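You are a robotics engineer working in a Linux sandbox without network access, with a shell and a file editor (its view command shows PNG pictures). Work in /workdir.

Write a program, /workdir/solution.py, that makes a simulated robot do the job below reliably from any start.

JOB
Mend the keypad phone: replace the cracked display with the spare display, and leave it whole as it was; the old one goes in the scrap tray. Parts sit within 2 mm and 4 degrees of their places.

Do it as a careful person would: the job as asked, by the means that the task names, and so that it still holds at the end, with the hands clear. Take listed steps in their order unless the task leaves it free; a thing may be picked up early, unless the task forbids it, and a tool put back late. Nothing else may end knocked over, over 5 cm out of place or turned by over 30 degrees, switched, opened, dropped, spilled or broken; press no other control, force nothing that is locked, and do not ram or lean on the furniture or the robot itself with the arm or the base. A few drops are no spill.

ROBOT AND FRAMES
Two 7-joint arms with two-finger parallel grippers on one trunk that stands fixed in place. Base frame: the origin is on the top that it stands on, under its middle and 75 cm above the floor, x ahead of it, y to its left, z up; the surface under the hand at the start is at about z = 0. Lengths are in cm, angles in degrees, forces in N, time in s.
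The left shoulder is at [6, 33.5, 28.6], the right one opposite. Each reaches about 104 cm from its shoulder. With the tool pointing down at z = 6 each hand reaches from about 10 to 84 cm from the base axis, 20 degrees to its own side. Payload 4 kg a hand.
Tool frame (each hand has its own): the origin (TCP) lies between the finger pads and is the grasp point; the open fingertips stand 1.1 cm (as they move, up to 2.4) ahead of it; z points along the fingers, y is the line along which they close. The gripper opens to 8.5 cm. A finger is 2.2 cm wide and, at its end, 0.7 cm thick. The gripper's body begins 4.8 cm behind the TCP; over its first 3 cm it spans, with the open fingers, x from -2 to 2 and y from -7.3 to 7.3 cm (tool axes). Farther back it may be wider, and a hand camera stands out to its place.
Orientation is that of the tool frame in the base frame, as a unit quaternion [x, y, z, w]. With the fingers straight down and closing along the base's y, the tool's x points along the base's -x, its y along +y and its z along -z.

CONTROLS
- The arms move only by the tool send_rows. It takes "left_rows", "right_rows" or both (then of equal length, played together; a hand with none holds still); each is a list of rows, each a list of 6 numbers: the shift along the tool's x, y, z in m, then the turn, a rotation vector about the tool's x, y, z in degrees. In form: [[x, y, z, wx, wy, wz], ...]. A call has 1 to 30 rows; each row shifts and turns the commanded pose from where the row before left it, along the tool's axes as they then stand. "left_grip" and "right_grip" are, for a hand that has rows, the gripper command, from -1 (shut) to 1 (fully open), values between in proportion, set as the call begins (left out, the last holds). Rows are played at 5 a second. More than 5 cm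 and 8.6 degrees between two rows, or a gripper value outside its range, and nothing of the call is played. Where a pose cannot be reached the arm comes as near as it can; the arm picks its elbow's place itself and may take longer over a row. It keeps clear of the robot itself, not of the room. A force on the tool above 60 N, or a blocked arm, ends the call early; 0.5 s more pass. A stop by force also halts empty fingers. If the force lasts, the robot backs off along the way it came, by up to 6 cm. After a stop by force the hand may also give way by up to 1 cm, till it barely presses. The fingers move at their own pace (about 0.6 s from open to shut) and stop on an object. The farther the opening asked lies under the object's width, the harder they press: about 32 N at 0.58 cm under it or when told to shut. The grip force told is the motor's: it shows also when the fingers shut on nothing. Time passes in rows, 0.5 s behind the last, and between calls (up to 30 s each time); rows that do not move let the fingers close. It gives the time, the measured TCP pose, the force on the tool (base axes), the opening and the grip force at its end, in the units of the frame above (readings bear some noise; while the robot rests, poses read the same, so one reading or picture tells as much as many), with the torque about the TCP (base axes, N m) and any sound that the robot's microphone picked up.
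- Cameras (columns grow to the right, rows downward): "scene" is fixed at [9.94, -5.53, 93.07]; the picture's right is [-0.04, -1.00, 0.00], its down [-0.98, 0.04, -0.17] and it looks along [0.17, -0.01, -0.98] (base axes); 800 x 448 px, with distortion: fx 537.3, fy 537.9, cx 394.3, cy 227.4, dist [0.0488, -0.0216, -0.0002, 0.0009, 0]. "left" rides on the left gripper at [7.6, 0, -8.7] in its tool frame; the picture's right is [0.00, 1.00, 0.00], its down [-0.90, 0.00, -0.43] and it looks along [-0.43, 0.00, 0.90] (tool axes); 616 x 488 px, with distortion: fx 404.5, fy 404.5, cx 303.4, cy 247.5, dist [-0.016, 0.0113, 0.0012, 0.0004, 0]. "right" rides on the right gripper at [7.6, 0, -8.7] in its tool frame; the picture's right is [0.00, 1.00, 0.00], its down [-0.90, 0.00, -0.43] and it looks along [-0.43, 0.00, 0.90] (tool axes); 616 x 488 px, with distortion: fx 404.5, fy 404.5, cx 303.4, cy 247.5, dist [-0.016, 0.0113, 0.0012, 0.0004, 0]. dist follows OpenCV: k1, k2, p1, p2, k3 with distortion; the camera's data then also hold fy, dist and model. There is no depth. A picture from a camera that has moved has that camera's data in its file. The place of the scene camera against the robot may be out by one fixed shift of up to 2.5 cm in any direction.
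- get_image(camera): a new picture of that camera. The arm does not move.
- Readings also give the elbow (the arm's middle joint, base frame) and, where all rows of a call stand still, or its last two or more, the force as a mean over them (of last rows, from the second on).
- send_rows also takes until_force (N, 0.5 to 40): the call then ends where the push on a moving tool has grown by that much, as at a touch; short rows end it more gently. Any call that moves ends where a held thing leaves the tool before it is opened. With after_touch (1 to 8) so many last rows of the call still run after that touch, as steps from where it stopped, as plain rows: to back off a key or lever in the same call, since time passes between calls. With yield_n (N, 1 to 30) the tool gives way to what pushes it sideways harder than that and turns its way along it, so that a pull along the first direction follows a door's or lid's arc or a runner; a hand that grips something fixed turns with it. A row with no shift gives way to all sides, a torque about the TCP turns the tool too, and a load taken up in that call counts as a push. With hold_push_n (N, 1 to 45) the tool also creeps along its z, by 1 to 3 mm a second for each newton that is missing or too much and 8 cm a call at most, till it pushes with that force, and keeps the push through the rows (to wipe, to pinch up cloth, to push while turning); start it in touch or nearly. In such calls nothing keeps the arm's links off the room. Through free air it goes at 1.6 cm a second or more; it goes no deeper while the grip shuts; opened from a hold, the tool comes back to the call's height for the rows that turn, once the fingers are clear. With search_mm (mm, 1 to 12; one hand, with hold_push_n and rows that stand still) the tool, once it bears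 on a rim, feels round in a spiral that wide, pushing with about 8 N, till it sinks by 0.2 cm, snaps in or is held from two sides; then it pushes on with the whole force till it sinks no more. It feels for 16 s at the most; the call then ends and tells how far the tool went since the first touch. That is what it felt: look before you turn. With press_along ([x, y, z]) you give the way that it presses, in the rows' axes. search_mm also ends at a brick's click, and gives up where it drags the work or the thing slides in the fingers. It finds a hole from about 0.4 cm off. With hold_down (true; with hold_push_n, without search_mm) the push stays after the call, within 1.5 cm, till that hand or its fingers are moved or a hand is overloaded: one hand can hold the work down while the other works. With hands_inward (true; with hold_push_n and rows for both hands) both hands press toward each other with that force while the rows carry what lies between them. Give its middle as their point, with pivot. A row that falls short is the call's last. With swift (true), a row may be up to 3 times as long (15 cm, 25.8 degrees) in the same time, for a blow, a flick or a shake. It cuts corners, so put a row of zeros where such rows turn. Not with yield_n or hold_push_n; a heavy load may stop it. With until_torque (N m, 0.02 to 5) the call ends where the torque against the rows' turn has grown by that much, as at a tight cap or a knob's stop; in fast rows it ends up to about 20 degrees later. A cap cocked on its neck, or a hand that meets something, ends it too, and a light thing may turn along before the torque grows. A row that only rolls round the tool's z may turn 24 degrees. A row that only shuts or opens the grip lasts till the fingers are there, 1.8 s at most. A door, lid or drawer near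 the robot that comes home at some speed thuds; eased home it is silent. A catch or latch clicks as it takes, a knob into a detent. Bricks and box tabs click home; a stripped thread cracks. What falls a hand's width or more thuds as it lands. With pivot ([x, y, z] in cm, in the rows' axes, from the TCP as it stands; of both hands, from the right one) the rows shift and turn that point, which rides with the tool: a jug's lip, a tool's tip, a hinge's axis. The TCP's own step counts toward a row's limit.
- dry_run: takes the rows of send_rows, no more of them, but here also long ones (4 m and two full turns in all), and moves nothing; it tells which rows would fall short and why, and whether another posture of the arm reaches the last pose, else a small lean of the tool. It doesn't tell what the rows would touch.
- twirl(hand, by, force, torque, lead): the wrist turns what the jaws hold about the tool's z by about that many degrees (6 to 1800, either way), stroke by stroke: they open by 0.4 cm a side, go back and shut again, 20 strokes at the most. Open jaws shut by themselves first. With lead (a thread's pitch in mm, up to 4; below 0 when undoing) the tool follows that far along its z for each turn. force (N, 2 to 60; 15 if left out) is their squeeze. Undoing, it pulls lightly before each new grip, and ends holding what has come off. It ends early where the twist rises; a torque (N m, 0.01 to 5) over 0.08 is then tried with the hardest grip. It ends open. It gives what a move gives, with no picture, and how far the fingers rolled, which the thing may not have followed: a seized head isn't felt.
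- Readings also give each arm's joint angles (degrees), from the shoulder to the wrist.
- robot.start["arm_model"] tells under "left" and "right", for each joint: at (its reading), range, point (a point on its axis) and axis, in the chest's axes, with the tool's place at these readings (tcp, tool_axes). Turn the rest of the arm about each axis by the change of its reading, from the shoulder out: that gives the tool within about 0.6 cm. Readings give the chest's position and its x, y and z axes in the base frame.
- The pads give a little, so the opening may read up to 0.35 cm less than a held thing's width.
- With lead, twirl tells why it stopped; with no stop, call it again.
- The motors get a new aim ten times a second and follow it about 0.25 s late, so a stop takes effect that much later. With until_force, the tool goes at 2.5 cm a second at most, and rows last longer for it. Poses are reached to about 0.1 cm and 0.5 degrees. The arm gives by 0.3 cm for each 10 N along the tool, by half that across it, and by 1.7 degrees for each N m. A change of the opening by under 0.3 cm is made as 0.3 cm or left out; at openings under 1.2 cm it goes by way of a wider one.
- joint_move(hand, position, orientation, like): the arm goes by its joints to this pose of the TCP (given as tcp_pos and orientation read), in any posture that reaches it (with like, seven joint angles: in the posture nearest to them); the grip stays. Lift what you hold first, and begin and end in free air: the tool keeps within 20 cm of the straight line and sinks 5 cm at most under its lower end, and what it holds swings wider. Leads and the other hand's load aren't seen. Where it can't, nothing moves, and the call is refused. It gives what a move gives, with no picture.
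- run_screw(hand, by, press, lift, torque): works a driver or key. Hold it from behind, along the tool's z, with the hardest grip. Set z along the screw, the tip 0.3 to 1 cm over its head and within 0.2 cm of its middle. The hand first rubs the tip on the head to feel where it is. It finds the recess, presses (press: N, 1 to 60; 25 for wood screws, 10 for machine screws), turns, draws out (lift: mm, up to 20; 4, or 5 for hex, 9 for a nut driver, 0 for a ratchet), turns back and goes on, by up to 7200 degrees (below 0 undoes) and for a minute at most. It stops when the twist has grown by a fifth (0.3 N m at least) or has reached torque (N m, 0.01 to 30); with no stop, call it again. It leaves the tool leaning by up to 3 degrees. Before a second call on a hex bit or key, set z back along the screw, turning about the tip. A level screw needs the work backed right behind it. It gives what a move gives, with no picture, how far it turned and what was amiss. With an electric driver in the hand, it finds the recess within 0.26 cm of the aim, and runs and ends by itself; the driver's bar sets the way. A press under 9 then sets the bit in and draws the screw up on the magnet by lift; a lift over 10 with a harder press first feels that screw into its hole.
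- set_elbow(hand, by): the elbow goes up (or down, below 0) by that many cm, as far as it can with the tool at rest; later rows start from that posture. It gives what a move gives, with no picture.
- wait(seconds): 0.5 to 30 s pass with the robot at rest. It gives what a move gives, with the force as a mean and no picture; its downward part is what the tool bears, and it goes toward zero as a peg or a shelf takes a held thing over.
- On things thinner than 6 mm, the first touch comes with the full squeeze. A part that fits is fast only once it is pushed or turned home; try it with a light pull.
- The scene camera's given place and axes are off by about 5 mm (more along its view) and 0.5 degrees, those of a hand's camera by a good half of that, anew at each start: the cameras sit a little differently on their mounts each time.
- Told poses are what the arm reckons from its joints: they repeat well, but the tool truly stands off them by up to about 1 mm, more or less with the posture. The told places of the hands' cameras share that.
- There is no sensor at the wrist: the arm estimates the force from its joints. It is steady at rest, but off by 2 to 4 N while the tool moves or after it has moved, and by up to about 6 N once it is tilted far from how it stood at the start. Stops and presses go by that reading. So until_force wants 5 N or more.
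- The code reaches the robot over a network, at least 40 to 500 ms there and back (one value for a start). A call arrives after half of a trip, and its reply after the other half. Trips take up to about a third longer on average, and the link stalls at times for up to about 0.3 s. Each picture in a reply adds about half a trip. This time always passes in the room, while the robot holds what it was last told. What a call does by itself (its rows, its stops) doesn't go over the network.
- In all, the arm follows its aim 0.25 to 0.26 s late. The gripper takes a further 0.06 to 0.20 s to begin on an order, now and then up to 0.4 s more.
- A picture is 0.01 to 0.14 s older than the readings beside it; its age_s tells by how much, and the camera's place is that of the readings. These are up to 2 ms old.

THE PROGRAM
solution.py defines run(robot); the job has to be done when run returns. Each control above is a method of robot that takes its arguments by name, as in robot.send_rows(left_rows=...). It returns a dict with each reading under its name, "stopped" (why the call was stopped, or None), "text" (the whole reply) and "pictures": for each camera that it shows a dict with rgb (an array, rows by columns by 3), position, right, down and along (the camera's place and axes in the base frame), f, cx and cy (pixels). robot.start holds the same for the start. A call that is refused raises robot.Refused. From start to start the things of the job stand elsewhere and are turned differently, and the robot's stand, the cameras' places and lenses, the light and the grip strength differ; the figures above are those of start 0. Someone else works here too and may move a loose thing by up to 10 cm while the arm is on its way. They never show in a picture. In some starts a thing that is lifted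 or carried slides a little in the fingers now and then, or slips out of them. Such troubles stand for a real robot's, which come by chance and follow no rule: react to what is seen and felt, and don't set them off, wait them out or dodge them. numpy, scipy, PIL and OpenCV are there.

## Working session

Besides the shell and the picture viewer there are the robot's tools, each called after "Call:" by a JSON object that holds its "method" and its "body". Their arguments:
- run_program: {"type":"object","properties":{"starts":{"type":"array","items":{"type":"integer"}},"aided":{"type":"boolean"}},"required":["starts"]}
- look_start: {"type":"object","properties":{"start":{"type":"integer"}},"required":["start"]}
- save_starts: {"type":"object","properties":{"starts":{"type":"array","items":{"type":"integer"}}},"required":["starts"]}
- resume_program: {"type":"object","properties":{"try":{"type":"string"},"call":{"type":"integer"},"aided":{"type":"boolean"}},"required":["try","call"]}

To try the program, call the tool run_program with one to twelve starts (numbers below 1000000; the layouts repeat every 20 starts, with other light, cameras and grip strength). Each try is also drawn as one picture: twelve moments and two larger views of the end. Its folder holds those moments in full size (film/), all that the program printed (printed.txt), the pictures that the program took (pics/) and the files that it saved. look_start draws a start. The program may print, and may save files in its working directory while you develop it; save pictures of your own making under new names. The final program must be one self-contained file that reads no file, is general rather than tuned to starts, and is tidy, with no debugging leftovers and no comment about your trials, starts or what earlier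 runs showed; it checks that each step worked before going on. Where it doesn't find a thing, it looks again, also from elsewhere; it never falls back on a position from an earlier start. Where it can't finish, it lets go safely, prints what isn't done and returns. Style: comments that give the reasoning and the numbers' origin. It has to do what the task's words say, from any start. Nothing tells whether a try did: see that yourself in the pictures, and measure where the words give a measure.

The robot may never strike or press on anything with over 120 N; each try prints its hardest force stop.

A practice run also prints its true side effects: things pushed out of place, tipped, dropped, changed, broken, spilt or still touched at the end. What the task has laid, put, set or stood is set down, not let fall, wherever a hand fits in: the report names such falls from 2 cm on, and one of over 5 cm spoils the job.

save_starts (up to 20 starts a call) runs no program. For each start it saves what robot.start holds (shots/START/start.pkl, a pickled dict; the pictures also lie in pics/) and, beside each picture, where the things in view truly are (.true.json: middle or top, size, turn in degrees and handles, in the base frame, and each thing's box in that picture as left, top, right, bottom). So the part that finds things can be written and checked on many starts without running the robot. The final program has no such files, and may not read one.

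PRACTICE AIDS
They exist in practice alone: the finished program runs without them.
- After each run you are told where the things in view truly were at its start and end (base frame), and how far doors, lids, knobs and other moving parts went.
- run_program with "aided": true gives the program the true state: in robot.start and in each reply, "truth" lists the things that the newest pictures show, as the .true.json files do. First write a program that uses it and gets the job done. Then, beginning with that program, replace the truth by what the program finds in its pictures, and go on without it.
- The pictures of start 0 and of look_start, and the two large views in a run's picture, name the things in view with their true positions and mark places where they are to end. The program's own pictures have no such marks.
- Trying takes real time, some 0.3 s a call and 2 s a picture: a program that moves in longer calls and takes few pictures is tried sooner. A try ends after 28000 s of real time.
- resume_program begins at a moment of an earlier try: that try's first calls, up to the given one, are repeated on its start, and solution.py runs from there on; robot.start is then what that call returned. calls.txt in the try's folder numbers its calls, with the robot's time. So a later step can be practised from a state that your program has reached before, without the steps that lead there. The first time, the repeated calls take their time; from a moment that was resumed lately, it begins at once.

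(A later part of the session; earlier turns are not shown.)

View /workdir/runs/051_start208/film.png

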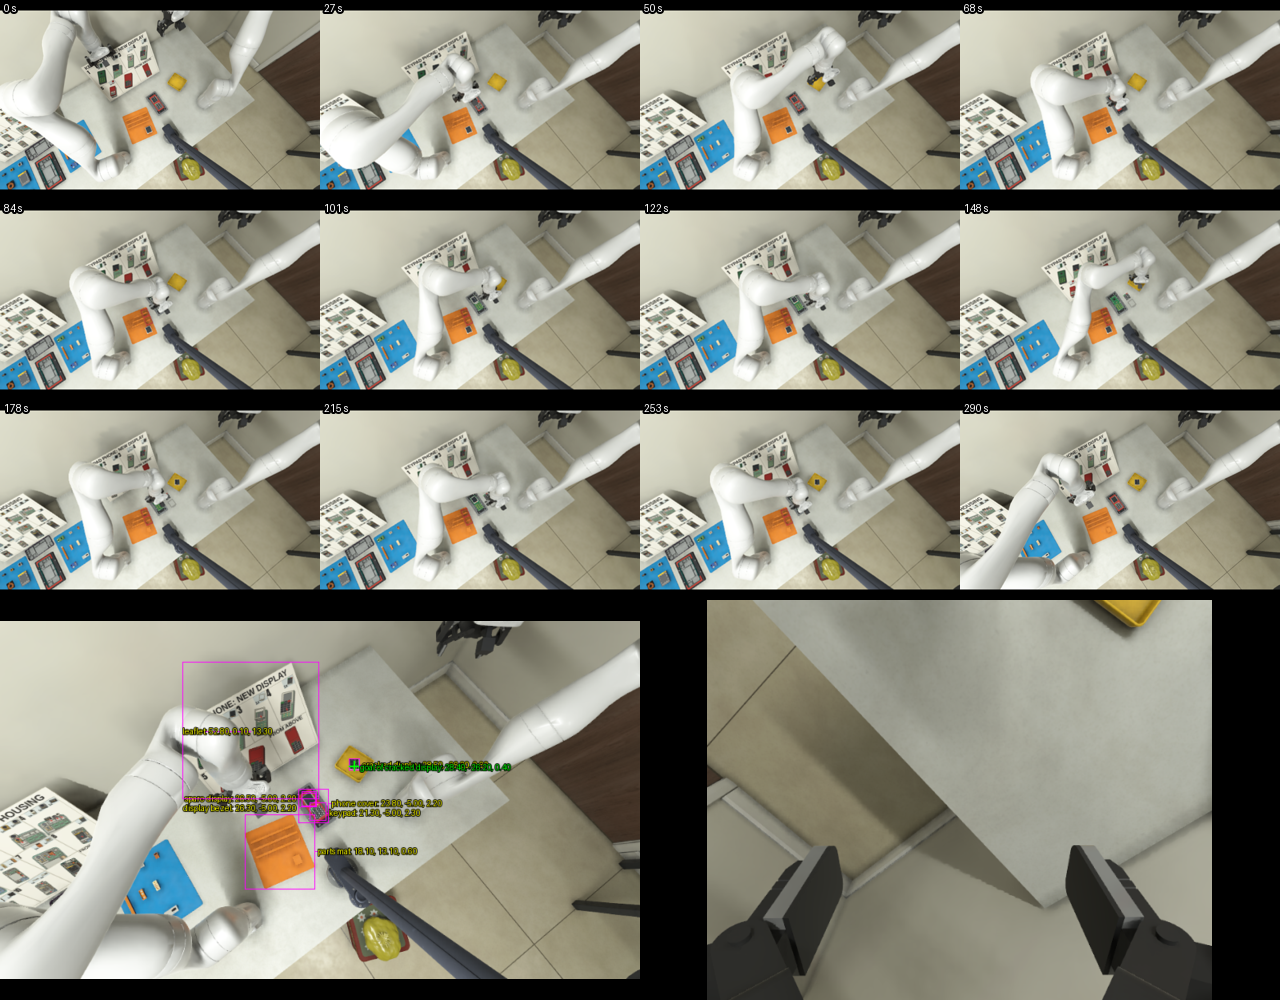

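Call:
{"method": "run_program", "body": {"starts": [214,215,216,217,218,220,221,222,228,231,233,239]}}

```text
start 214: the program ran to its end; ended at 277 s after 187 calls; force stops 0; side effects: none; picture: runs/052_start214/film.png
truly, at the start (base frame, cm): spare display middle [22.2, 7.4, 1.3], turned -97.0 degrees; keypad middle [26.2, -5.0, 2.3], turned -90.0 degrees; display bezel middle [31.3, -5.0, 2.2], turned -90.0 degrees; phone cover middle [28.8, -5.0, 2.2], turned -90.0 degrees; cracked display middle [31.5, -5.0, 2.2], turned -90.0 degrees; scrap top [21.9, -22.9, 0.4], turned -100.0 degrees; leaflet middle [56.2, -8.4, 13.3], turned -91.0 degrees; scrap tray middle [21.9, -22.9, 1.1], turned -100.0 degrees; parts mat middle [28.2, 11.2, 0.6], turned -97.0 degrees
truly, at the end (base frame, cm): spare display middle [31.5, -5.0, 2.2], turned -90.0 degrees; keypad middle [26.2, -5.0, 2.3], turned -90.0 degrees; display bezel middle [31.2, -5.0, 2.2], turned -90.0 degrees; phone cover middle [28.8, -5.0, 2.2], turned -90.0 degrees; cracked display middle [22.0, -22.9, 0.6], turned -127.0 degrees; scrap top [21.9, -22.9, 0.4], turned -100.0 degrees; parts mat middle [28.2, 11.2, 0.6], turned -97.0 degrees; keypad phone middle [28.8, -5.0, 1.5], turned -90.0 degrees; leaflet middle [56.2, -8.4, 13.3], turned -91.0 degrees; scrap tray middle [21.9, -22.9, 1.1], turned -100.0 degrees
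The phone is whole again with the spare display, and the cracked one is in the scrap tray.

start 215: the program ran to its end; ended at 273 s after 189 calls; force stops 0; side effects: none; picture: runs/052_start215/film.png
truly, at the start (base frame, cm): spare display middle [25.1, 12.0, 1.3], turned -95.0 degrees; keypad middle [26.2, -5.0, 2.3], turned -90.0 degrees; display bezel middle [31.3, -5.0, 2.2], turned -90.0 degrees; phone cover middle [28.8, -5.0, 2.2], turned -90.0 degrees; cracked display middle [31.5, -5.0, 2.2], turned -90.0 degrees; scrap top [35.6, -27.4, 0.4], turned -114.0 degrees; leaflet middle [57.2, -15.4, 13.3], turned -85.0 degrees; scrap tray middle [35.6, -27.4, 1.1], turned -114.0 degrees; parts mat middle [31.0, 16.0, 0.6], turned -95.0 degrees; keypad phone middle [28.8, -5.0, 1.5], turned -90.0 degrees
truly, at the end (base frame, cm): spare display middle [31.5, -5.0, 2.2], turned -90.0 degrees; keypad middle [26.3, -5.0, 2.3], turned -90.0 degrees; display bezel middle [31.3, -5.0, 2.2], turned -90.0 degrees; phone cover middle [28.8, -5.0, 2.2], turned -90.0 degrees; cracked display middle [35.7, -27.6, 0.6], turned -122.0 degrees; scrap top [35.6, -27.4, 0.4], turned -114.0 degrees; parts mat middle [31.0, 16.0, 0.6], turned -95.0 degrees; keypad phone middle [28.8, -5.0, 1.5], turned -90.0 degrees; leaflet middle [57.2, -15.4, 13.3], turned -85.0 degrees
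The phone is whole again with the spare display, and the cracked one is in the scrap tray.

start 216: the program ran to its end; ended at 285 s after 198 calls; force stops 0; side effects: none; picture: runs/052_start216/film.png
truly, at the start (base frame, cm): spare display middle [28.6, 11.5, 1.3], turned -90.0 degrees; keypad middle [26.2, -5.0, 2.3], turned -90.0 degrees; display bezel middle [31.3, -5.0, 2.2], turned -90.0 degrees; phone cover middle [28.8, -5.0, 2.2], turned -90.0 degrees; cracked display middle [31.5, -5.0, 2.2], turned -90.0 degrees; scrap top [33.6, -24.5, 0.4], turned -101.0 degrees; leaflet middle [59.6, -14.0, 13.3], turned -93.0 degrees; scrap tray middle [33.6, -24.5, 1.1], turned -101.0 degrees; parts mat middle [34.1, 15.9, 0.6], turned -90.0 degrees; keypad phone middle [28.8, -5.0, 1.5], turned -90.0 degrees
truly, at the end (base frame, cm): spare display middle [31.5, -5.0, 2.2], turned -90.0 degrees; keypad middle [26.3, -5.0, 2.3], turned -90.0 degrees; display bezel middle [31.3, -5.0, 2.2], turned -90.0 degrees; phone cover middle [28.8, -5.0, 2.2], turned -90.0 degrees; cracked display middle [33.7, -24.5, 0.6], turned -122.0 degrees; scrap top [33.6, -24.5, 0.4], turned -101.0 degrees; parts mat middle [34.1, 15.9, 0.6], turned -90.0 degrees; keypad phone middle [28.8, -5.0, 1.5], turned -90.0 degrees; leaflet middle [59.6, -14.0, 13.3], turned -93.0 degrees; scrap tray middle [33.6, -24.5, 1.1], turned -101.0 degrees
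The phone is whole again with the spare display, and the cracked one is in the scrap tray.

start 217: the program ran to its end; ended at 301 s after 166 calls; force stops 0; side effects: none; picture: runs/052_start217/film.png
truly, at the start (base frame, cm): spare display middle [27.2, 11.0, 1.3], turned -106.0 degrees; keypad middle [26.2, -5.0, 2.3], turned -90.0 degrees; display bezel middle [31.3, -5.0, 2.2], turned -90.0 degrees; phone cover middle [28.8, -5.0, 2.2], turned -90.0 degrees; cracked display middle [31.5, -5.0, 2.2], turned -90.0 degrees; scrap top [23.2, -27.5, 0.4], turned -69.0 degrees; leaflet middle [58.1, -10.1, 13.3], turned -87.0 degrees; parts mat middle [33.7, 13.9, 0.6], turned -106.0 degrees; scrap tray middle [23.2, -27.5, 1.1], turned -69.0 degrees; keypad phone middle [28.8, -5.0, 1.5], turned -90.0 degrees
truly, at the end (base frame, cm): spare display middle [27.9, 10.6, 1.3], turned -104.0 degrees; keypad middle [37.1, 6.2, 1.4], turned -104.0 degrees; display bezel middle [38.5, 12.5, 1.2], turned -104.0 degrees; phone cover middle [38.7, 17.9, 1.4], turned -104.0 degrees; cracked display middle [31.5, -5.0, 2.2], turned -90.0 degrees; scrap top [23.2, -27.5, 0.4], turned -69.0 degrees; parts mat middle [34.4, 13.6, 0.6], turned -104.0 degrees; keypad phone middle [28.8, -5.0, 1.5], turned -90.0 degrees; leaflet middle [58.1, -10.1, 13.3], turned -87.0 degrees; scrap tray middle [23.2, -27.5, 1.1], turned -69.0 degrees
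take off the bezel: the bezel slipped out of the fingers
take off the bezel: the bezel slipped out of the fingers
take off the bezel: the fingers closed badly on the bezel
take off the bezel: the fingers closed badly on the bezel
take off the bezel: a finger landed on something beside the bezel
take off the bezel: the fingers closed badly on the bezel
take off the bezel: the fingers closed badly on the bezel
take off the bezel: a finger landed on something beside the bezel
take off the bezel: the fingers closed badly on the bezel
take off the bezel: the fingers closed badly on the bezel
take off the bezel: a finger landed on something beside the bezel
take off the bezel: the fingers closed badly on the bezel
Not done: gave up trying to take off the bezel.
Not in the phone: spare display, bezel, keypad, cover
The cracked display is not in the scrap tray.

start 218: the program ran to its end; ended at 311 s after 213 calls; force stops 0; side effects: none; picture: runs/052_start218/film.png
truly, at the start (base frame, cm): spare display middle [21.6, 10.6, 1.3], turned -81.0 degrees; keypad middle [26.2, -5.0, 2.3], turned -90.0 degrees; display bezel middle [31.3, -5.0, 2.2], turned -90.0 degrees; phone cover middle [28.8, -5.0, 2.2], turned -90.0 degrees; cracked display middle [31.5, -5.0, 2.2], turned -90.0 degrees; scrap top [21.8, -25.4, 0.4], turned -72.0 degrees; leaflet middle [57.6, 0.2, 13.3], turned -85.0 degrees; keypad phone middle [28.8, -5.0, 1.5], turned -90.0 degrees; parts mat middle [26.3, 15.9, 0.6], turned -81.0 degrees; scrap tray middle [21.8, -25.4, 1.1], turned -72.0 degrees
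truly, at the end (base frame, cm): spare display middle [31.6, -5.0, 2.2], turned -90.0 degrees; keypad middle [26.3, -5.0, 2.3], turned -90.0 degrees; display bezel middle [31.3, -5.0, 2.2], turned -90.0 degrees; phone cover middle [28.8, -5.0, 2.2], turned -90.0 degrees; cracked display middle [21.8, -25.6, 0.6], turned -128.0 degrees; scrap top [21.8, -25.5, 0.4], turned -72.0 degrees; parts mat middle [26.3, 15.9, 0.6], turned -81.0 degrees; keypad phone middle [28.8, -5.0, 1.5], turned -90.0 degrees; leaflet middle [57.6, 0.2, 13.3], turned -85.0 degrees
take off the keypad: a finger landed on something beside the keypad
take off the keypad: the keypad slipped out of the fingers
The phone is whole again with the spare display, and the cracked one is in the scrap tray.

start 220: the program ran to its end; ended at 306 s after 192 calls; force stops 0; side effects: none; picture: runs/052_start220/film.png
truly, at the start (base frame, cm): spare display middle [26.5, 11.3, 1.3], turned -86.0 degrees; keypad middle [26.2, -5.0, 2.3], turned -90.0 degrees; display bezel middle [31.3, -5.0, 2.2], turned -90.0 degrees; phone cover middle [28.8, -5.0, 2.2], turned -90.0 degrees; cracked display middle [31.5, -5.0, 2.2], turned -90.0 degrees; scrap top [27.6, -21.6, 0.4], turned -90.0 degrees; leaflet middle [57.3, -4.9, 13.3], turned -97.0 degrees; parts mat middle [31.6, 16.2, 0.6], turned -86.0 degrees; keypad phone middle [28.8, -5.0, 1.5], turned -90.0 degrees; scrap tray middle [27.6, -21.6, 1.1], turned -90.0 degrees; shield can middle [44.5, 47.2, 1.2], turned -90.0 degrees
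truly, at the end (base frame, cm): spare display middle [31.5, -5.0, 2.2], turned -90.0 degrees; keypad middle [26.3, -5.0, 2.3], turned -90.0 degrees; display bezel middle [31.3, -5.0, 2.2], turned -90.0 degrees; phone cover middle [28.8, -5.0, 2.2], turned -90.0 degrees; cracked display middle [27.8, -21.7, 0.6], turned -124.0 degrees; scrap top [27.6, -21.6, 0.4], turned -90.0 degrees; parts mat middle [31.6, 16.2, 0.6], turned -86.0 degrees; keypad phone middle [28.8, -5.0, 1.5], turned -90.0 degrees; leaflet middle [57.3, -4.9, 13.3], turned -97.0 degrees; scrap tray middle [27.6, -21.6, 1.1], turned -90.0 degrees
fit the spare display: the fingers closed badly on the spare display
The phone is whole again with the spare display, and the cracked one is in the scrap tray.

start 221: the program ran to its end; ended at 270 s after 186 calls; force stops 0; side effects: none; picture: runs/052_start221/film.png
truly, at the start (base frame, cm): spare display middle [21.8, 12.2, 1.3], turned -85.0 degrees; keypad middle [26.2, -5.0, 2.3], turned -90.0 degrees; display bezel middle [31.3, -5.0, 2.2], turned -90.0 degrees; phone cover middle [28.8, -5.0, 2.2], turned -90.0 degrees; cracked display middle [31.5, -5.0, 2.2], turned -90.0 degrees; scrap top [25.2, -22.2, 0.4], turned -66.0 degrees; leaflet middle [55.9, -4.3, 13.3], turned -85.0 degrees; scrap tray middle [25.2, -22.2, 1.1], turned -66.0 degrees; parts mat middle [26.9, 17.1, 0.6], turned -85.0 degrees; keypad phone middle [28.8, -5.0, 1.5], turned -90.0 degrees
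truly, at the end (base frame, cm): spare display middle [31.5, -5.0, 2.2], turned -90.0 degrees; keypad middle [26.2, -5.0, 2.3], turned -90.0 degrees; display bezel middle [31.3, -5.0, 2.2], turned -90.0 degrees; phone cover middle [28.8, -5.0, 2.2], turned -90.0 degrees; cracked display middle [25.3, -22.3, 0.6], turned -125.0 degrees; scrap top [25.2, -22.2, 0.4], turned -66.0 degrees; parts mat middle [26.9, 17.1, 0.6], turned -85.0 degrees; keypad phone middle [28.8, -5.0, 1.5], turned -90.0 degrees; leaflet middle [55.9, -4.3, 13.3], turned -85.0 degrees; scrap tray middle [25.2, -22.2, 1.1], turned -66.0 degrees
The phone is whole again with the spare display, and the cracked one is in the scrap tray.

start 222: the program ran to its end; ended at 281 s after 183 calls; force stops 0; side effects: none; picture: runs/052_start222/film.png
truly, at the start (base frame, cm): spare display middle [33.1, 9.1, 1.3], turned -69.0 degrees; keypad middle [26.2, -5.0, 2.3], turned -90.0 degrees; display bezel middle [31.3, -5.0, 2.2], turned -90.0 degrees; phone cover middle [28.8, -5.0, 2.2], turned -90.0 degrees; cracked display middle [31.5, -5.0, 2.2], turned -90.0 degrees; scrap top [23.1, -17.0, 0.4], turned -87.0 degrees; leaflet middle [60.5, -11.3, 13.3], turned -91.0 degrees; parts mat middle [36.6, 15.3, 0.6], turned -69.0 degrees; keypad phone middle [28.8, -5.0, 1.5], turned -90.0 degrees; scrap tray middle [23.1, -17.0, 1.1], turned -87.0 degrees
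truly, at the end (base frame, cm): spare display middle [31.6, -5.0, 2.2], turned -90.0 degrees; keypad middle [26.3, -5.0, 2.3], turned -90.0 degrees; display bezel middle [31.3, -5.0, 2.2], turned -90.0 degrees; phone cover middle [28.8, -5.0, 2.2], turned -90.0 degrees; cracked display middle [23.1, -17.1, 0.6], turned -125.0 degrees; scrap top [23.1, -17.0, 0.4], turned -87.0 degrees; parts mat middle [36.6, 15.3, 0.6], turned -69.0 degrees; keypad phone middle [28.8, -5.0, 1.5], turned -90.0 degrees; scrap tray middle [23.1, -17.0, 1.1], turned -87.0 degrees; leaflet middle [60.5, -11.3, 13.3], turned -91.0 degrees
The phone is whole again with the spare display, and the cracked one is in the scrap tray.

start 228: the program ran to its end; ended at 298 s after 199 calls; force stops 0; side effects: none; picture: runs/052_start228/film.png
truly, at the start (base frame, cm): spare display middle [11.8, 9.7, 1.3], turned -101.0 degrees; keypad middle [21.2, -5.0, 2.3], turned -90.0 degrees; display bezel middle [26.3, -5.0, 2.2], turned -90.0 degrees; phone cover middle [23.8, -5.0, 2.2], turned -90.0 degrees; cracked display middle [26.5, -5.0, 2.2], turned -90.0 degrees; scrap top [28.4, -26.2, 0.4], turned -70.0 degrees; leaflet middle [52.8, 0.1, 13.3], turned -90.0 degrees; scrap tray middle [28.4, -26.2, 1.1], turned -70.0 degrees; parts mat middle [18.1, 13.1, 0.6], turned -101.0 degrees
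truly, at the end (base frame, cm): spare display middle [26.5, -5.0, 2.2], turned -90.0 degrees; keypad middle [21.2, -5.0, 2.3], turned -90.0 degrees; display bezel middle [26.3, -5.0, 2.2], turned -90.0 degrees; phone cover middle [23.8, -5.0, 2.2], turned -90.0 degrees; cracked display middle [28.4, -26.2, 0.6], turned -125.0 degrees; scrap top [28.4, -26.2, 0.4], turned -70.0 degrees; parts mat middle [18.1, 13.1, 0.6], turned -101.0 degrees; keypad phone middle [23.8, -5.0, 1.5], turned -90.0 degrees; leaflet middle [52.8, 0.1, 13.3], turned -90.0 degrees
The phone is whole again with the spare display, and the cracked one is in the scrap tray.

start 231: the program ran to its end; ended at 258 s after 185 calls; force stops 0; side effects: none; picture: runs/052_start231/film.png
truly, at the start (base frame, cm): spare display middle [17.6, 5.0, 1.3], turned -103.0 degrees; keypad middle [21.2, -10.0, 2.3], turned -90.0 degrees; display bezel middle [26.3, -10.0, 2.2], turned -90.0 degrees; phone cover middle [23.8, -10.0, 2.2], turned -90.0 degrees; cracked display middle [26.5, -10.0, 2.2], turned -90.0 degrees; scrap top [27.2, -23.9, 0.4], turned -115.0 degrees; leaflet middle [51.9, -1.1, 13.3], turned -91.0 degrees; scrap tray middle [27.2, -23.9, 1.1], turned -115.0 degrees; parts mat middle [23.9, 8.2, 0.6], turned -103.0 degrees; keypad phone middle [23.8, -10.0, 1.5], turned -90.0 degrees
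truly, at the end (base frame, cm): spare display middle [26.5, -10.0, 2.2], turned -90.0 degrees; keypad middle [21.2, -10.1, 2.4], turned -90.0 degrees; display bezel middle [26.2, -10.0, 2.2], turned -90.0 degrees; phone cover middle [23.8, -10.0, 2.2], turned -90.0 degrees; cracked display middle [27.4, -24.0, 0.6], turned -125.0 degrees; scrap top [27.2, -23.9, 0.4], turned -115.0 degrees; parts mat middle [23.9, 8.2, 0.6], turned -103.0 degrees; leaflet middle [51.9, -1.1, 13.3], turned -91.0 degrees; keypad phone middle [23.8, -10.0, 1.5], turned -90.0 degrees; scrap tray middle [27.2, -23.9, 1.1], turned -115.0 degrees
The phone is whole again with the spare display, and the cracked one is in the scrap tray.

start 233: the program ran to its end; ended at 311 s after 187 calls; force stops 0; side effects: none; picture: runs/052_start233/film.png
truly, at the start (base frame, cm): spare display middle [15.1, 6.7, 1.3], turned -70.0 degrees; keypad middle [21.2, -5.0, 2.3], turned -90.0 degrees; display bezel middle [26.3, -5.0, 2.2], turned -90.0 degrees; phone cover middle [23.8, -5.0, 2.2], turned -90.0 degrees; cracked display middle [26.5, -5.0, 2.2], turned -90.0 degrees; scrap top [13.5, -17.5, 0.4], turned -80.0 degrees; leaflet middle [52.7, -0.7, 13.3], turned -92.0 degrees; parts mat middle [18.7, 12.7, 0.6], turned -70.0 degrees
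truly, at the end (base frame, cm): spare display middle [26.5, -5.0, 2.2], turned -90.0 degrees; keypad middle [21.3, -5.0, 2.3], turned -90.0 degrees; display bezel middle [26.3, -5.0, 2.2], turned -90.0 degrees; phone cover middle [23.8, -5.0, 2.2], turned -90.0 degrees; cracked display middle [13.5, -17.7, 0.6], turned -131.0 degrees; scrap top [13.5, -17.6, 0.4], turned -80.0 degrees; parts mat middle [18.7, 12.7, 0.6], turned -70.0 degrees; keypad phone middle [23.8, -5.0, 1.5], turned -90.0 degrees; leaflet middle [52.7, -0.7, 13.3], turned -92.0 degrees; scrap tray middle [13.5, -17.6, 1.1], turned -80.0 degrees
The phone is whole again with the spare display, and the cracked one is in the scrap tray.

start 239: the program ran to its end; ended at 271 s after 208 calls; force stops 0; side effects: none; picture: runs/052_start239/film.png
truly, at the start (base frame, cm): spare display middle [19.6, 8.9, 1.3], turned -123.0 degrees; keypad middle [26.2, -10.0, 2.3], turned -90.0 degrees; display bezel middle [31.3, -10.0, 2.2], turned -90.0 degrees; phone cover middle [28.8, -10.0, 2.2], turned -90.0 degrees; cracked display middle [31.5, -10.0, 2.2], turned -90.0 degrees; scrap top [32.0, -31.3, 0.4], turned -126.0 degrees; leaflet middle [56.4, -1.6, 13.3], turned -90.0 degrees; scrap tray middle [32.0, -31.3, 1.1], turned -126.0 degrees; parts mat middle [26.6, 9.6, 0.6], turned -123.0 degrees; keypad phone middle [28.8, -10.0, 1.5], turned -90.0 degrees
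truly, at the end (base frame, cm): spare display middle [31.5, -10.0, 2.2], turned -90.0 degrees; keypad middle [26.3, -10.1, 2.3], turned -90.0 degrees; display bezel middle [31.3, -10.0, 2.2], turned -90.0 degrees; phone cover middle [28.8, -10.0, 2.2], turned -90.0 degrees; cracked display middle [32.2, -31.5, 0.6], turned -124.0 degrees; scrap top [32.0, -31.3, 0.4], turned -126.0 degrees; parts mat middle [26.6, 9.6, 0.6], turned -123.0 degrees; keypad phone middle [28.8, -10.0, 1.5], turned -90.0 degrees; leaflet middle [56.4, -1.6, 13.3], turned -90.0 degrees; scrap tray middle [32.0, -31.3, 1.1], turned -126.0 degrees
fit the spare display: the spare display is not down on its seat
The phone is whole again with the spare display, and the cracked one is in the scrap tray.
```

```bash
cd /workdir && sed -n 74,545p solution.py
```

```text
# ------------------------------------------------------------------ what things look like

HUES = {"red": 2, "orange": 26, "yellow": 46, "green": 143}
COLOURS = list(HUES) + ["light", "dark", "any"]


def colour_shares(rgb):
    """How well each pixel fits each of COLOURS, from 0 to 1; the bare table is rgb (1, 1, 1)."""
    hsv = cv2.cvtColor(np.maximum(rgb, 1e-3).astype(np.float32), cv2.COLOR_RGB2HSV)
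    hue, saturation, value = np.moveaxis(hsv, -1, 0)
    vivid = ramp(saturation, 0.25, 0.45) * ramp(value, 0.12, 0.25)
    shares = [vivid * np.exp(-(((hue - own + 180) % 360 - 180) / (40 if name == "green" else 14)) ** 2)
              for name, own in HUES.items()]
    bright = ramp(value, 0.35, 0.6)
    return np.stack(shares + [(1 - vivid) * bright, (1 - vivid) * (1 - bright), np.ones_like(hue)])


class Model:
    """A thing's looks in its own frame (x along it, z = 0 on its top): edges, spots and patches of colour."""

    def __init__(self, length, width, height, slack=1.5):
        self.length, self.width, self.height = length, width, height
        self.slack = slack                  # px by which a true edge may miss the drawn one
        self.edges = np.zeros((0, 12))      # place, along, outward, wall's depth, inner and outer colour
        self.spots = np.zeros((0, 6))       # place, half length and width of its window, colour channel
        self.patches = np.zeros((0, 4))     # place, colour
        self.plain = np.zeros((0, 3))       # places that are plain grey, for a thing that is faint on the table
        self.solids = [(-length / 2, length / 2, -width / 2, width / 2)]    # what hides the things under it

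    def edge(self, start, end, outward, inner, outer="any", wall=0.0):
        """A straight edge.  Where the wall under it faces the camera, the wall's foot is the outline."""
        start, end = np.array(start, float), np.array(end, float)
        length = np.linalg.norm(end - start)
        count = int(np.clip(length / 0.2, 2, 24))
        rows = [[*(start + (end - start) * (i + 0.5) / count), *((end - start) / length), *outward,
                 wall, COLOURS.index(inner), COLOURS.index(outer)] for i in range(count)]
        self.edges = np.vstack([self.edges, rows])

    def box(self, near, far, half, z, inner, outer="any", wall=0.0, corner=0.2, hole=False, sides="nfrl"):
        """The near, far, right and left edge of a rectangle or a hole, without its corners."""
        out = -1 if hole else 1
        for side, x, way in (("n", near, -out), ("f", far, out)):
            if side in sides:
                self.edge((x, corner - half, z), (x, half - corner, z), (way, 0, 0), inner, outer, wall)
        for side, y, way in (("r", -half, -out), ("l", half, out)):
            if side in sides:
                self.edge((near + corner, y, z), (far - corner, y, z), (0, way, 0), inner, outer, wall)

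    def spot(self, place, half_length, half_width, channel):
        self.spots = np.vstack([self.spots, [*place, half_length, half_width, channel]])

    def patch(self, xs, ys, colour, z=0.0):
        self.patches = np.vstack([self.patches, [[x, y, z, COLOURS.index(colour)] for x in xs for y in ys]])

    def add(self, other, pose):
        """Take in another model, shifted or stretched into this one's frame."""
        for kind in ("edges", "spots", "patches"):
            rows = getattr(other, kind).copy()
            rows[:, :3] = carry(pose, rows[:, :3])
            setattr(self, kind, np.vstack([getattr(self, kind), rows]))
        return self

    def outline(self, pose, margin=0.0):
        return outline(pose, self.length / 2 + margin, self.width / 2 + margin)

    def corners(self):
        return block((-self.length / 2, self.length / 2), (-self.width / 2, self.width / 2), (-self.height, 0))


def block(xs, ys, zs):
    return np.array([[x, y, z] for x in xs for y in ys for z in zs], float)


# The figures below were measured on hand camera pictures of each part from several sides.  A
# part's x points from the keypad end of the phone (near) to its display end (far).

def draw_cover():
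    cover = Model(11.6, 5.0, 0.8, slack=2)
    cover.box(-5.80, 5.80, 2.484, -0.07, "red", wall=0.8, corner=0.8)
    cover.box(-4.948, -0.327, 1.939, 0.0, "red", hole=True)             # window for the keys
    cover.box(0.791, 4.808, 1.959, 0.0, "red", wall=0.17, hole=True)    # window with the glass
    cover.patch((-5.35, 0.0, 0.5, 5.1), (-1.5, -0.9, 0.9, 1.5), "red")
    cover.patch((-4, -2, 2, 4), (-2.2, 2.2), "red")
    cover.solids = [(-5.8, -4.9, -2.5, 2.5), (-0.3, 0.8, -2.5, 2.5), (4.8, 5.8, -2.5, 2.5),
                    (-5.8, 5.8, -2.5, -2.0), (-5.8, 5.8, 2.0, 2.5)]
    return cover


def draw_keypad():
    keypad = Model(5.3, 4.2, 0.72)
    signs = [[(-1.848, -1.275), (-1.847, 0.009), (-1.744, 1.292)],      # centroid of each key's white sign
             [(-0.917, -1.278), (-0.922, 0.008), (-0.869, 1.286)],
             [(0.001, -1.269), (0.012, 0.005), (-0.005, 1.274)],
             [(0.928, -1.291), (0.922, 0.001), (0.901, 1.290)],
             [(1.884, -1.270), (1.860, 0.025), (1.882, 1.285)]]
    for row in range(-2, 3):
        for column in range(-1, 2):
            x, y = 0.9 * row, 1.3 * column
            colour = ("red", "dark", "green")[column + 1] if row == 2 else "dark"
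            keypad.spot((*signs[row + 2][column + 1], 0.0), 0.33, 0.42, 2)
            keypad.patch([x], [y - 0.42, y + 0.42], colour)
            if abs(row) == 2:
                end = 2.267 * row / 2
                keypad.edge((end, y - 0.42, -0.06), (end, y + 0.42, -0.06), (row / 2, 0, 0), colour, "light", 0.21)
            if column:
                side = 1.875 * column
                keypad.edge((x - 0.22, side, -0.06), (x + 0.22, side, -0.06), (0, column, 0), colour, "light", 0.21)
    for colour, y in (("red", -1.3), ("green", 1.3)):                   # these tell which way round it lies
        keypad.patch((1.6, 2.1), (y - 0.42, y + 0.42), colour)
    keypad.patch((-2.47, 2.55), (-1.6, -0.8, 0, 0.8, 1.6), "light", z=-0.38)        # its white base
    keypad.patch((-1.35, -0.45, 0.45, 1.35), (-2.02, 2.02), "light", z=-0.38)
    return keypad


def draw_squeezed_keypad(squeeze, endwise):
    """A grip of 23 N makes the rubber 3.5 % narrower, one of 39 N 4.9 %; each % looks like 1 mm more distance."""
    stretch = np.ones(4)
    stretch[0 if endwise else 1] = 0.984 - 0.00085 * squeeze
    return Model(KEYPAD.length, KEYPAD.width, KEYPAD.height).add(KEYPAD, np.diag(stretch))


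def draw_bezel():
    bezel = Model(5.05, 4.3, 0.44)
    bezel.box(-2.524, 2.524, 2.173, 0.0, "light", sides="frl")          # its bright walls mirror what is near
    bezel.box(-1.742, 1.984, 1.589, 0.0, "light", hole=True)
    bezel.edge((-3.03, -0.95, -0.4), (-3.03, 0.95, -0.4), (-1, 0, 0), "light")      # the tongue
    bezel.patch((-2.8, -2.3, -1.95, 2.25), (-0.8, 0, 0.8), "light")
    bezel.patch((-1.5, 0, 1.5), (-1.88, 1.88), "light")
    along = np.linspace(-1.7, 1.7, 9)                                   # the middle of each of its four bars
    bezel.plain = np.vstack([block((-2.13, 2.25), along, [0]), block(along, (-1.88, 1.88), [0])])
    bezel.solids = [(-3.05, 2.55, -2.2, 2.2)]
    return bezel


def draw_display():
    """Its outline is left out: in the phone the seat's white rim runs right beside it."""
    display = Model(4.4, 3.6, 0.39)
    display.box(-1.784, 2.080, 1.638, 0.0, "dark", "light")             # the screen
    display.box(-2.137, -1.889, 0.9, 0.0, "orange", "light", corner=0.1, sides="nf")    # the tab
    display.patch((-1.2, 0, 1.5), (-1.1, 0.3, 1.1), "dark")
    display.patch([-2.01], (-0.6, -0.3, 0, 0.3, 0.6), "orange")
    display.patch([-2.0], (-1.5, -1.2, 1.2, 1.5), "light")
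    return display


def draw_display_back():
    back = Model(4.4, 3.6, 0.39)
    back.box(-2.2, 2.2, 1.8, 0.0, "light")
    back.patch((-1.5, 0, 1.5), (-1.2, 0, 1.2), "light")
    return back


def draw_board(pads):
    """The phone's green board; its frame is the phone's.  Without pads: only what shows beside a keypad."""
    board = Model(11.9, 5.0, 0.95)
    board.box(-5.591, 5.591, 2.25, -0.107, "green", "dark", corner=0.4, sides="n")
    board.box(-5.346, 5.346, 2.2, 0.066, "light", "green", wall=0.066, corner=0.3, sides="n")
    if pads:
        board.box(-5.263, -0.4, 2.129, 0.066, "light", "green", wall=0.066, corner=0.3, hole=True, sides="nrl")
        for x in -2.822 + 0.9 * np.arange(-2, 3):
            for y in (-1.3, 0, 1.3):
                board.spot((x, y, 0.0), 0.42, 0.42, 0)
                board.patch([x], [y], "yellow")
            board.patch([x], (-0.65, 0.65), "green")
    return board


def draw_mat():
    mat = Model(20.0, 18.0, 0.3, slack=3)
    mat.box(-10, 10, 9, 0.0, "orange", wall=0.2, corner=1.0)
    for x in RIBS:                                                      # these tell which way round it lies
        mat.box(x - 0.4, x + 0.4, 8, RIB_HEIGHT, "orange", "orange", corner=0.5, sides="nf")
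    mat.patch((-9, -2, 9), (-8, -4, 0, 4, 8), "orange")
    return mat


def draw_tray():
    tray = Model(11.0, 10.0, 2.2, slack=5)
    tray.box(-5.5, 5.5, 5.0, 0.0, "yellow", wall=2.1, corner=1.0)
    tray.patch((-3.5, 0, 3.5), (-3, 0, 3), "yellow", z=-1.8)
    return tray


def draw_fingers():
    """The outline of the fully open pads in the tool frame: 2.2 wide, tips 1.1 ahead of the TCP."""
    fingers = Model(2.2, 8.5, 3.73)
    for side in (-1, 1):
        y = 4.25 * side
        fingers.edge((0.6, y, 1.1), (-0.6, y, 1.1), (0, 0, 1), "dark")
        fingers.edge((-1.1, y, 0.5), (-1.1, y, -2.5), (-1, 0, 0), "dark")
        fingers.edge((0.951, y + 0.05 * side, 0.951), (0.951, y + 0.66 * side, 0.951), (1, 0, 1), "dark")
        fingers.edge((-1.1, y + 0.03 * side, -2.632), (-1.1, y + 0.3 * side, -2.632), (-1, 0, -1), "dark")
    return fingers


RIBS, RIB_HEIGHT = (0.5, 3.2, 5.9), 0.75
COVER, KEYPAD, BEZEL, DISPLAY = draw_cover(), draw_keypad(), draw_bezel(), draw_display()
DISPLAY_BACK, MAT, TRAY, FINGERS = draw_display_back(), draw_mat(), draw_tray(), draw_fingers()
PLATE = Model(16.4, 8.4, 1.0)       # of the fixture that holds the phone; only its size is needed


# ------------------------------------------------------------------ finding things in a picture

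class View:
    """One picture with its camera's pose, and which of its pixels are not hidden."""

    def __init__(self, picture, camera=None):
        if camera is None:
            camera = shift(*picture["position"])
            axes = np.column_stack([picture["right"], picture["down"], picture["along"]])
            camera[:3, :3] = Rotation.from_matrix(axes).as_matrix()
        self.picture, self.camera = picture, camera
        rgb = cv2.GaussianBlur(picture["rgb"].astype(np.float32), (0, 0), 0.6)
        # The grey table gives the camera's brightness and colour cast.
        value = rgb.max(axis=2)
        grey = (rgb.min(axis=2) > 0.72 * value) & (value > 0.5 * np.percentile(value, 95))
        self.rgb = rgb / np.median(rgb[grey], axis=0)
        self.free = np.ones(value.shape, np.float32)

    def project(self, points):
        local = carry(inverse(self.camera), points)
        depth = np.maximum(local[..., 2], 0.5)
        x, y = np.clip(local[..., 0] / depth, -2, 2), np.clip(local[..., 1] / depth, -2, 2)
        k1, k2, p1, p2, k3 = self.picture["dist"]
        r2 = np.minimum(x * x + y * y, 1.2)
        scale = 1 + r2 * (k1 + r2 * (k2 + r2 * k3))
        x, y = (x * scale + 2 * p1 * x * y + p2 * (r2 + 2 * x * x),
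                y * scale + 2 * p2 * x * y + p1 * (r2 + 2 * y * y))
        return np.stack([self.picture["f"] * x + self.picture["cx"],
                         self.picture["fy"] * y + self.picture["cy"]], axis=-1)

    def hide(self, points):
        """Leave out the pixels behind a convex body, from now on."""
        cv2.fillConvexPoly(self.free, cv2.convexHull(self.project(points).round().astype(np.int32)), 0)

    def sample(self, pixels):
        """The colours at a 2-d array of pixels, and which of them can be seen."""
        pixels = pixels.astype(np.float32)
        return (cv2.remap(self.rgb, pixels, None, cv2.INTER_CUBIC, borderMode=cv2.BORDER_REPLICATE),
                cv2.remap(self.free, pixels, None, cv2.INTER_NEAREST) > 0.5)

    def plan(self, frame, half_x, half_y, cell):
        """The plane z = 0 of a frame as seen from straight above; rows follow x, columns y."""
        xs, ys = (cell * np.arange(-round(half / cell), round(half / cell) + 1) for half in (half_x, half_y))
        grid = np.stack([*np.meshgrid(xs, ys, indexing="ij"), np.zeros((len(xs), len(ys)))], axis=-1)
        return self.sample(self.project(carry(frame, grid)))

    def slopes(self, frame, half, cell):
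        """A smoothed square plan, with its colour's relative slopes along x and y and how plain grey each cell is."""
        rgb, seen = self.plan(frame, half, half, cell / 2)
        rgb, seen = cv2.GaussianBlur(rgb, (0, 0), 0.9)[::2, ::2], seen[::2, ::2]
        slopes = np.gradient(rgb, axis=(0, 1)) / (rgb.mean(axis=2, keepdims=True) + 0.2)
        # Shading stays under 0.1 a cell, and shade over 0.45; keys, rims and cracks have slopes of 0.3 and more.
        plain = ramp(np.linalg.norm(slopes, axis=(0, 3)), 0.22, 0.08) * ramp(rgb.min(axis=2), 0.28, 0.42)
        return rgb, seen, slopes, plain


def match_edges(view, model, pose, reach):
    """For each edge point in sight: its place, the way across it in the picture, where along
    that way the picture has such an edge (within reach, px), and how clear that edge is."""
    edges = model.edges
    eye = carry(inverse(pose), view.camera[:3, 3])
    places = edges[:, :3].copy()
    places[:, 2] -= edges[:, 9] * (np.sum((eye - places) * edges[:, 6:9], axis=1) > 0)
    pixels = view.project(carry(pose, places))
    along = view.project(carry(pose, places + 0.05 * edges[:, 3:6])) - pixels
    along /= np.linalg.norm(along, axis=1, keepdims=True) + 1e-9
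    across = along[:, ::-1] * [1, -1]
    outward = view.project(carry(pose, places + 0.05 * edges[:, 6:9])) - pixels
    across *= np.sign(np.sum(across * outward, axis=1, keepdims=True))

    steps = np.arange(-reach - 2.5, reach + 2.6, 0.5)
    line = pixels[:, None] + steps[:, None] * across[:, None]
    rgb, seen = view.sample(line)
    rgb = (rgb + sum(view.sample(line + 1.5 * way * along[:, None])[0] for way in (-1, 1))) / 3
    shares, rows = colour_shares(rgb), np.arange(len(edges))
    inner, outer = shares[edges[:, 10].astype(int), rows], shares[edges[:, 11].astype(int), rows]
    outer = np.where(edges[:, 11:] == COLOURS.index("any"), 1 - 0.6 * inner, outer)
    # An edge is a peak of the colour's slope, with the right colours 2 px to either side.
    slope = np.linalg.norm(rgb[:, 5:-3] - rgb[:, 3:-5], axis=2)
    contrast = slope / (rgb[:, 4:-4].mean(axis=2) + 0.2)
    clear = contrast / (contrast + 0.08) * (0.15 + 0.85 * inner[:, :-8]) * (0.15 + 0.85 * outer[:, 8:])
    before, here, after = slope[:, :-2], slope[:, 1:-1], slope[:, 2:]
    peak = (here > before) & (here >= after) & seen[:, 1:-9] & seen[:, 9:-1]
    clear = clear[:, 1:-1] * peak
    best = np.argmax(clear * np.exp(-0.5 * (steps[5:-5] / max(reach, 1)) ** 2), axis=1)
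    before, here, after = before[rows, best], here[rows, best], after[rows, best]
    offset = steps[5:-5][best] + 0.25 * np.clip((after - before) / (2 * here - before - after + 1e-9), -1, 1)
    middle = len(steps) // 2
    shown = seen[:, middle - 4] & seen[:, middle + 4]
    return (places[shown], across[shown], (np.sum(pixels * across, axis=1) + offset)[shown],
            clear[rows, best][shown])


def match_spots(view, model, pose):
    """Matches like those of edges: each bright spot's centroid gives one across and one along the picture."""
    spots = model.spots
    steps = np.linspace(-1, 1, 21)
    grid = np.stack([*np.meshgrid(steps, steps), np.zeros((21, 21))], axis=-1).reshape(-1, 3)
    window = spots[:, None, :3] + grid * np.c_[spots[:, 3:5], np.zeros(len(spots))][:, None]
    rgb, seen = view.sample(view.project(carry(pose, window)))
    value = rgb[np.arange(len(spots)), :, spots[:, 5].astype(int)]
    low, high = np.percentile(value, [15, 98], axis=1, keepdims=True)
    weight = ramp((value - low) / (high - low + 1e-6), 0.25, 0.75)
    centroids = np.sum(weight[..., None] * window, axis=1) / (weight.sum(axis=1, keepdims=True) + 1e-9)
    clear = ramp((high / (low + 0.05))[:, 0], 1.2, 1.7)
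    shown = seen.all(axis=1)
    return (np.repeat(spots[shown, :3], 2, axis=0), np.tile(np.eye(2), (shown.sum(), 1)),
            view.project(carry(pose, centroids[shown])).ravel(), np.repeat(clear[shown], 2))


class Fit:
    """A model's pose in a picture, with the shares of it that are in sight and that match."""

    NUDGES = [move(*(0.01 * axis)) for move in (shift, turn) for axis in np.eye(3)]
    SPOT_WORTH = 3.0    # a spot averages over about as many pixels as three edge points

    def __init__(self, view, model, guess, spread, reaches=(9, 6, 4, 3, 2)):
        """spread: how far the pose may be from the guess, along and about its own axes."""
        self.pose, self.sight, self.match = guess, 0.0, 0.0
        for reach in reaches:
            places, ways, found, clear = match_edges(view, model, self.pose, reach)
            worth = np.ones(len(found))
            if len(model.spots):
                spots = match_spots(view, model, self.pose)
                places, ways, found, clear = map(np.concatenate, zip((places, ways, found, clear), spots))
                worth = np.append(worth, np.full(len(spots[2]), self.SPOT_WORTH))
            if len(found) < 12:
                return

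            def misses(pose):
                return np.sum(view.project(carry(pose, places)) * ways, axis=1) - found

            # Least squares that trust a match the less the farther it misses.
            for slack in (reach / 1.5, reach / 3, reach / 4):
                miss = misses(self.pose)
                slopes = np.column_stack([(misses(self.pose @ nudge) - miss) / 0.01 for nudge in self.NUDGES])
                weight = worth * clear / (1 + (miss / slack) ** 2) ** 2
                strayed = inverse(guess) @ self.pose
                strayed, hold = np.append(strayed[:3, 3], angles(strayed)), 1 / np.square(spread)
                step = -np.linalg.solve(slopes.T @ (slopes * weight[:, None]) + np.diag(hold),
                                        slopes.T @ (weight * miss) + hold * strayed)
                self.pose = self.pose @ shift(*step[:3]) @ turn(*step[3:])
        self.sight = worth.sum() / (len(model.edges) + 2 * self.SPOT_WORTH * len(model.spots))
        # Lengthwise edges also match a pose that is off lengthwise, so the worse direction counts.
        hit = worth * ramp(clear, 0.03, 0.15) * ramp(abs(misses(self.pose)), model.slack, model.slack / 2)
        ends = view.project(carry(self.pose, [[0, 0, 0], [1, 0, 0]]))
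        lengthwise = abs(ways @ (ends[1] - ends[0])) > 0.7 * np.linalg.norm(ends[1] - ends[0])
        self.match = min(hit[group].sum() / (worth[group].sum() + 1) for group in (lengthwise, ~lengthwise))
        if len(model.patches):
            rgb, seen = view.sample(view.project(carry(self.pose, model.patches[:, :3]))[None])
            shares = colour_shares(rgb)[model.patches[:, 3].astype(int), 0, np.arange(len(model.patches))]
            self.match *= ramp((shares[seen[0]].sum() + 0.5) / (seen.sum() + 1), 0.1, 0.5)


def scan(view, model, guess, radius, swing, count, faint=False):
    """The likeliest poses in the plane of a guess, within a radius and a swing in yaw of it.

    For a faint thing, busy places are marked down: their many strong edges would outdo its own."""
    size = np.hypot(model.length, model.width) / 2
    cell = max(0.1, radius / 150, size / 60)
    margin, span = int(1.3 * size / cell) + 3, int(radius / cell)
    rgb, seen, (slope_x, slope_y), plain = view.slopes(guess, (margin + span) * cell, cell)
    shares, plain, layers = colour_shares(rgb), np.where(seen, plain, 0.7), {}

    def layer(inner, outer=None, way=None):
        """How well each cell shows a colour, or an edge that faces one of 16 ways.  Hidden cells count a little."""
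        if (inner, outer, way) not in layers:
            score = shares[inner]
            if way is not None:
                x, y = np.cos(way * np.pi / 8), np.sin(way * np.pi / 8)
                contrast = np.maximum(np.linalg.norm(x * slope_x + y * slope_y, axis=2)
                                      - 0.7 * np.linalg.norm(y * slope_x - x * slope_y, axis=2), 0)
                beyond = 1 - 0.6 * score if COLOURS[outer] == "any" else shares[outer]
                aside = np.round([1.3 * x, 1.3 * y]).astype(int)
                score = (contrast / (contrast + 0.05) * (0.15 + 0.85 * np.roll(score, aside, (0, 1)))
                         * (0.15 + 0.85 * np.roll(beyond, -aside, (0, 1))))
                score = cv2.blur(cv2.dilate(score.astype(np.float32), np.ones((3, 3))), (3, 3))
            layers[inner, outer, way] = np.where(seen, score, 0.25).astype(np.float32)
        return layers[inner, outer, way]

    edges, patches = model.edges[::1 + len(model.edges) // 70], model.patches
    eye = carry(inverse(guess), view.camera[:3, 3])
    stride = np.degrees(2 * cell / size)
    best, best_yaw = np.zeros((2, 2 * span + 1, 2 * span + 1), np.float32)
    for yaw in stride * np.arange(-int(swing / stride), int(swing / stride) + 1):
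        places = carry(turn(z=yaw), np.vstack([edges[:, :3], patches[:, :3]]))
        places += (eye - places) * (places[:, 2:] / (places[:, 2:] - eye[2]))    # as seen on the plane
        cells = np.clip(np.round(places[:, :2] / cell).astype(int) + margin, 0, 2 * margin)
        ways = np.round((np.arctan2(edges[:, 7], edges[:, 6]) + np.radians(yaw)) * 8 / np.pi).astype(int) % 16
        keys = [*zip(*edges[:, 10:].astype(int).T, ways), *zip(patches[:, 3].astype(int))]
        total = np.zeros_like(best)
        for (row, column), key in zip(cells, keys):
            total += layer(*key)[row:row + len(best), column:column + len(best)]
        if faint:
            cells = np.round(carry(turn(z=yaw), model.plain)[:, :2] / cell).astype(int) + margin
            total *= sum(plain[row:row + len(best), column:column + len(best)] for row, column in cells) ** 2
        best_yaw[total > best] = yaw
        best = np.maximum(best, total)
    poses = []
    while len(poses) < count and best.max() > 0:
        row, column = np.unravel_index(best.argmax(), best.shape)
        poses.append(guess @ shift((row - span) * cell, (column - span) * cell) @ turn(z=best_yaw[row, column]))
        cv2.circle(best, (int(column), int(row)), int(0.3 * size / cell), 0, -1)
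    return poses


GOOD_MATCH = 0.62   # a right pose matches 0.75 to 1, a wrong one about 0.5 or less,
SURE_MATCH = 0.74   # but the best of a whole table's wrong ones nearly 0.7
LEVEL = (1, 1, 0.3, 0.5, 0.5, 10)       # spreads for a thing that lies flat at about the guessed height
LOOSE = (1, 1, 1, 15, 15, 10)           # and for one that may lie anyhow


def anything(view, pose):
    return True


def find(view, model, guess, radius, swing, spread=LOOSE, sight=0.45, rises=(0,), accept=anything, least=GOOD_MATCH):
    """The model's pose near a guess (or that much higher), or None."""
    def fitted(seeds, spread=spread, **options):
        fits = [Fit(view, model, seed, spread, **options) for seed in seeds]
        return [fit for fit in fits if fit.sight > sight and accept(view, fit.pose)]

    def rank(fit):
        return fit.match + 0.2 * fit.sight

    count = 1 if radius < 1 else 3
    seeds = [scan(view, model, shift(z=rise) @ guess, radius, swing, count) for rise in rises]
    fits = fitted(sum(seeds, []))
    if len(model.plain) and swing == 180:   # the bezel is faint on the table, and so nearly square that any side fits
        faint = scan(view, model, shift(z=model.height) @ guess, radius, swing, count, faint=True)
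        turned = [scan(view, model, seed @ turn(z=yaw), 0.9, 10, 1)[0] for seed in faint for yaw in (0, 90, 180, 270)]
        fits += fitted(turned, LEVEL, reaches=(3, 2, 2))
    if radius < 3:      # where the guess is good, a short reach keeps the fit off the neighbours' edges
        fits += fitted([guess, seeds[0][0]], reaches=(3, 2, 2))
    fits.sort(key=rank, reverse=True)
    if spread is LOOSE and not (fits and fits[0].match > 0.75):
        # A thing that leans, or lies higher or lower than guessed, looks stretched in the guess's plane.
        planes = []
        for centre in [fit.pose for fit in fits[:1] if fit.match > 0.25] + [poses[0] for poses in seeds]:
            sightline = view.camera[:3, 3] - centre[:3, 3]
            planes += [centre @ turn(*lean) for lean in ((0, 15), (0, -15), (15, 0), (-15, 0))]
            planes += [shift(*(sightline * step)) @ centre for step in (-0.06, 0.06)]
        fits += fitted(scan(view, model, plane, 0.9, 10, 1)[0] for plane in planes)
    fits.sort(key=rank, reverse=True)
    return fits[0].pose if fits and fits[0].match > least else None


def crack_share(view, pose):
    """The share of a display's screen that thin bright lines cover."""
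    rgb, seen = view.plan(pose @ shift(0.15), 1.6, 1.3, 0.04)
    lines = cv2.morphologyEx(rgb.max(axis=2), cv2.MORPH_TOPHAT, np.ones((9, 9)))
    return np.sum((lines > 0.12) & seen) / (seen.sum() + 1)


def is_bezel(view, pose):
    """A bare display or a keypad has much the outline of a bezel, but not its four plain grey bars."""
    _, seen, _, plain = view.slopes(pose, 3.0, 0.1)
    cells = tuple(np.round((BEZEL.plain[:, :2] + 3.0) / 0.1).astype(int).T)
    return (plain * seen)[cells].sum() > 0.7 * seen[cells].sum()


def area_in_tray(view, tray):
    """How many square cm of the tray's floor are seen not to be yellow; a display has 16, either side up."""
    rgb, seen = view.plan(tray @ shift(z=-1.4), 5.0, 4.5, 0.1)
    hue, saturation, _ = np.moveaxis(cv2.cvtColor(np.maximum(rgb, 1e-3), cv2.COLOR_RGB2HSV), -1, 0)
    return 0.01 * np.sum(seen & ((saturation < 0.4) | (abs(hue - HUES["yellow"]) > 30)))


def is_bare(view, pose, half_x, half_y):
    """Whether a rectangle is in sight and of one even colour; soft shadows don't count."""
    rgb, seen = view.plan(pose, half_x, half_y, 0.1)
```

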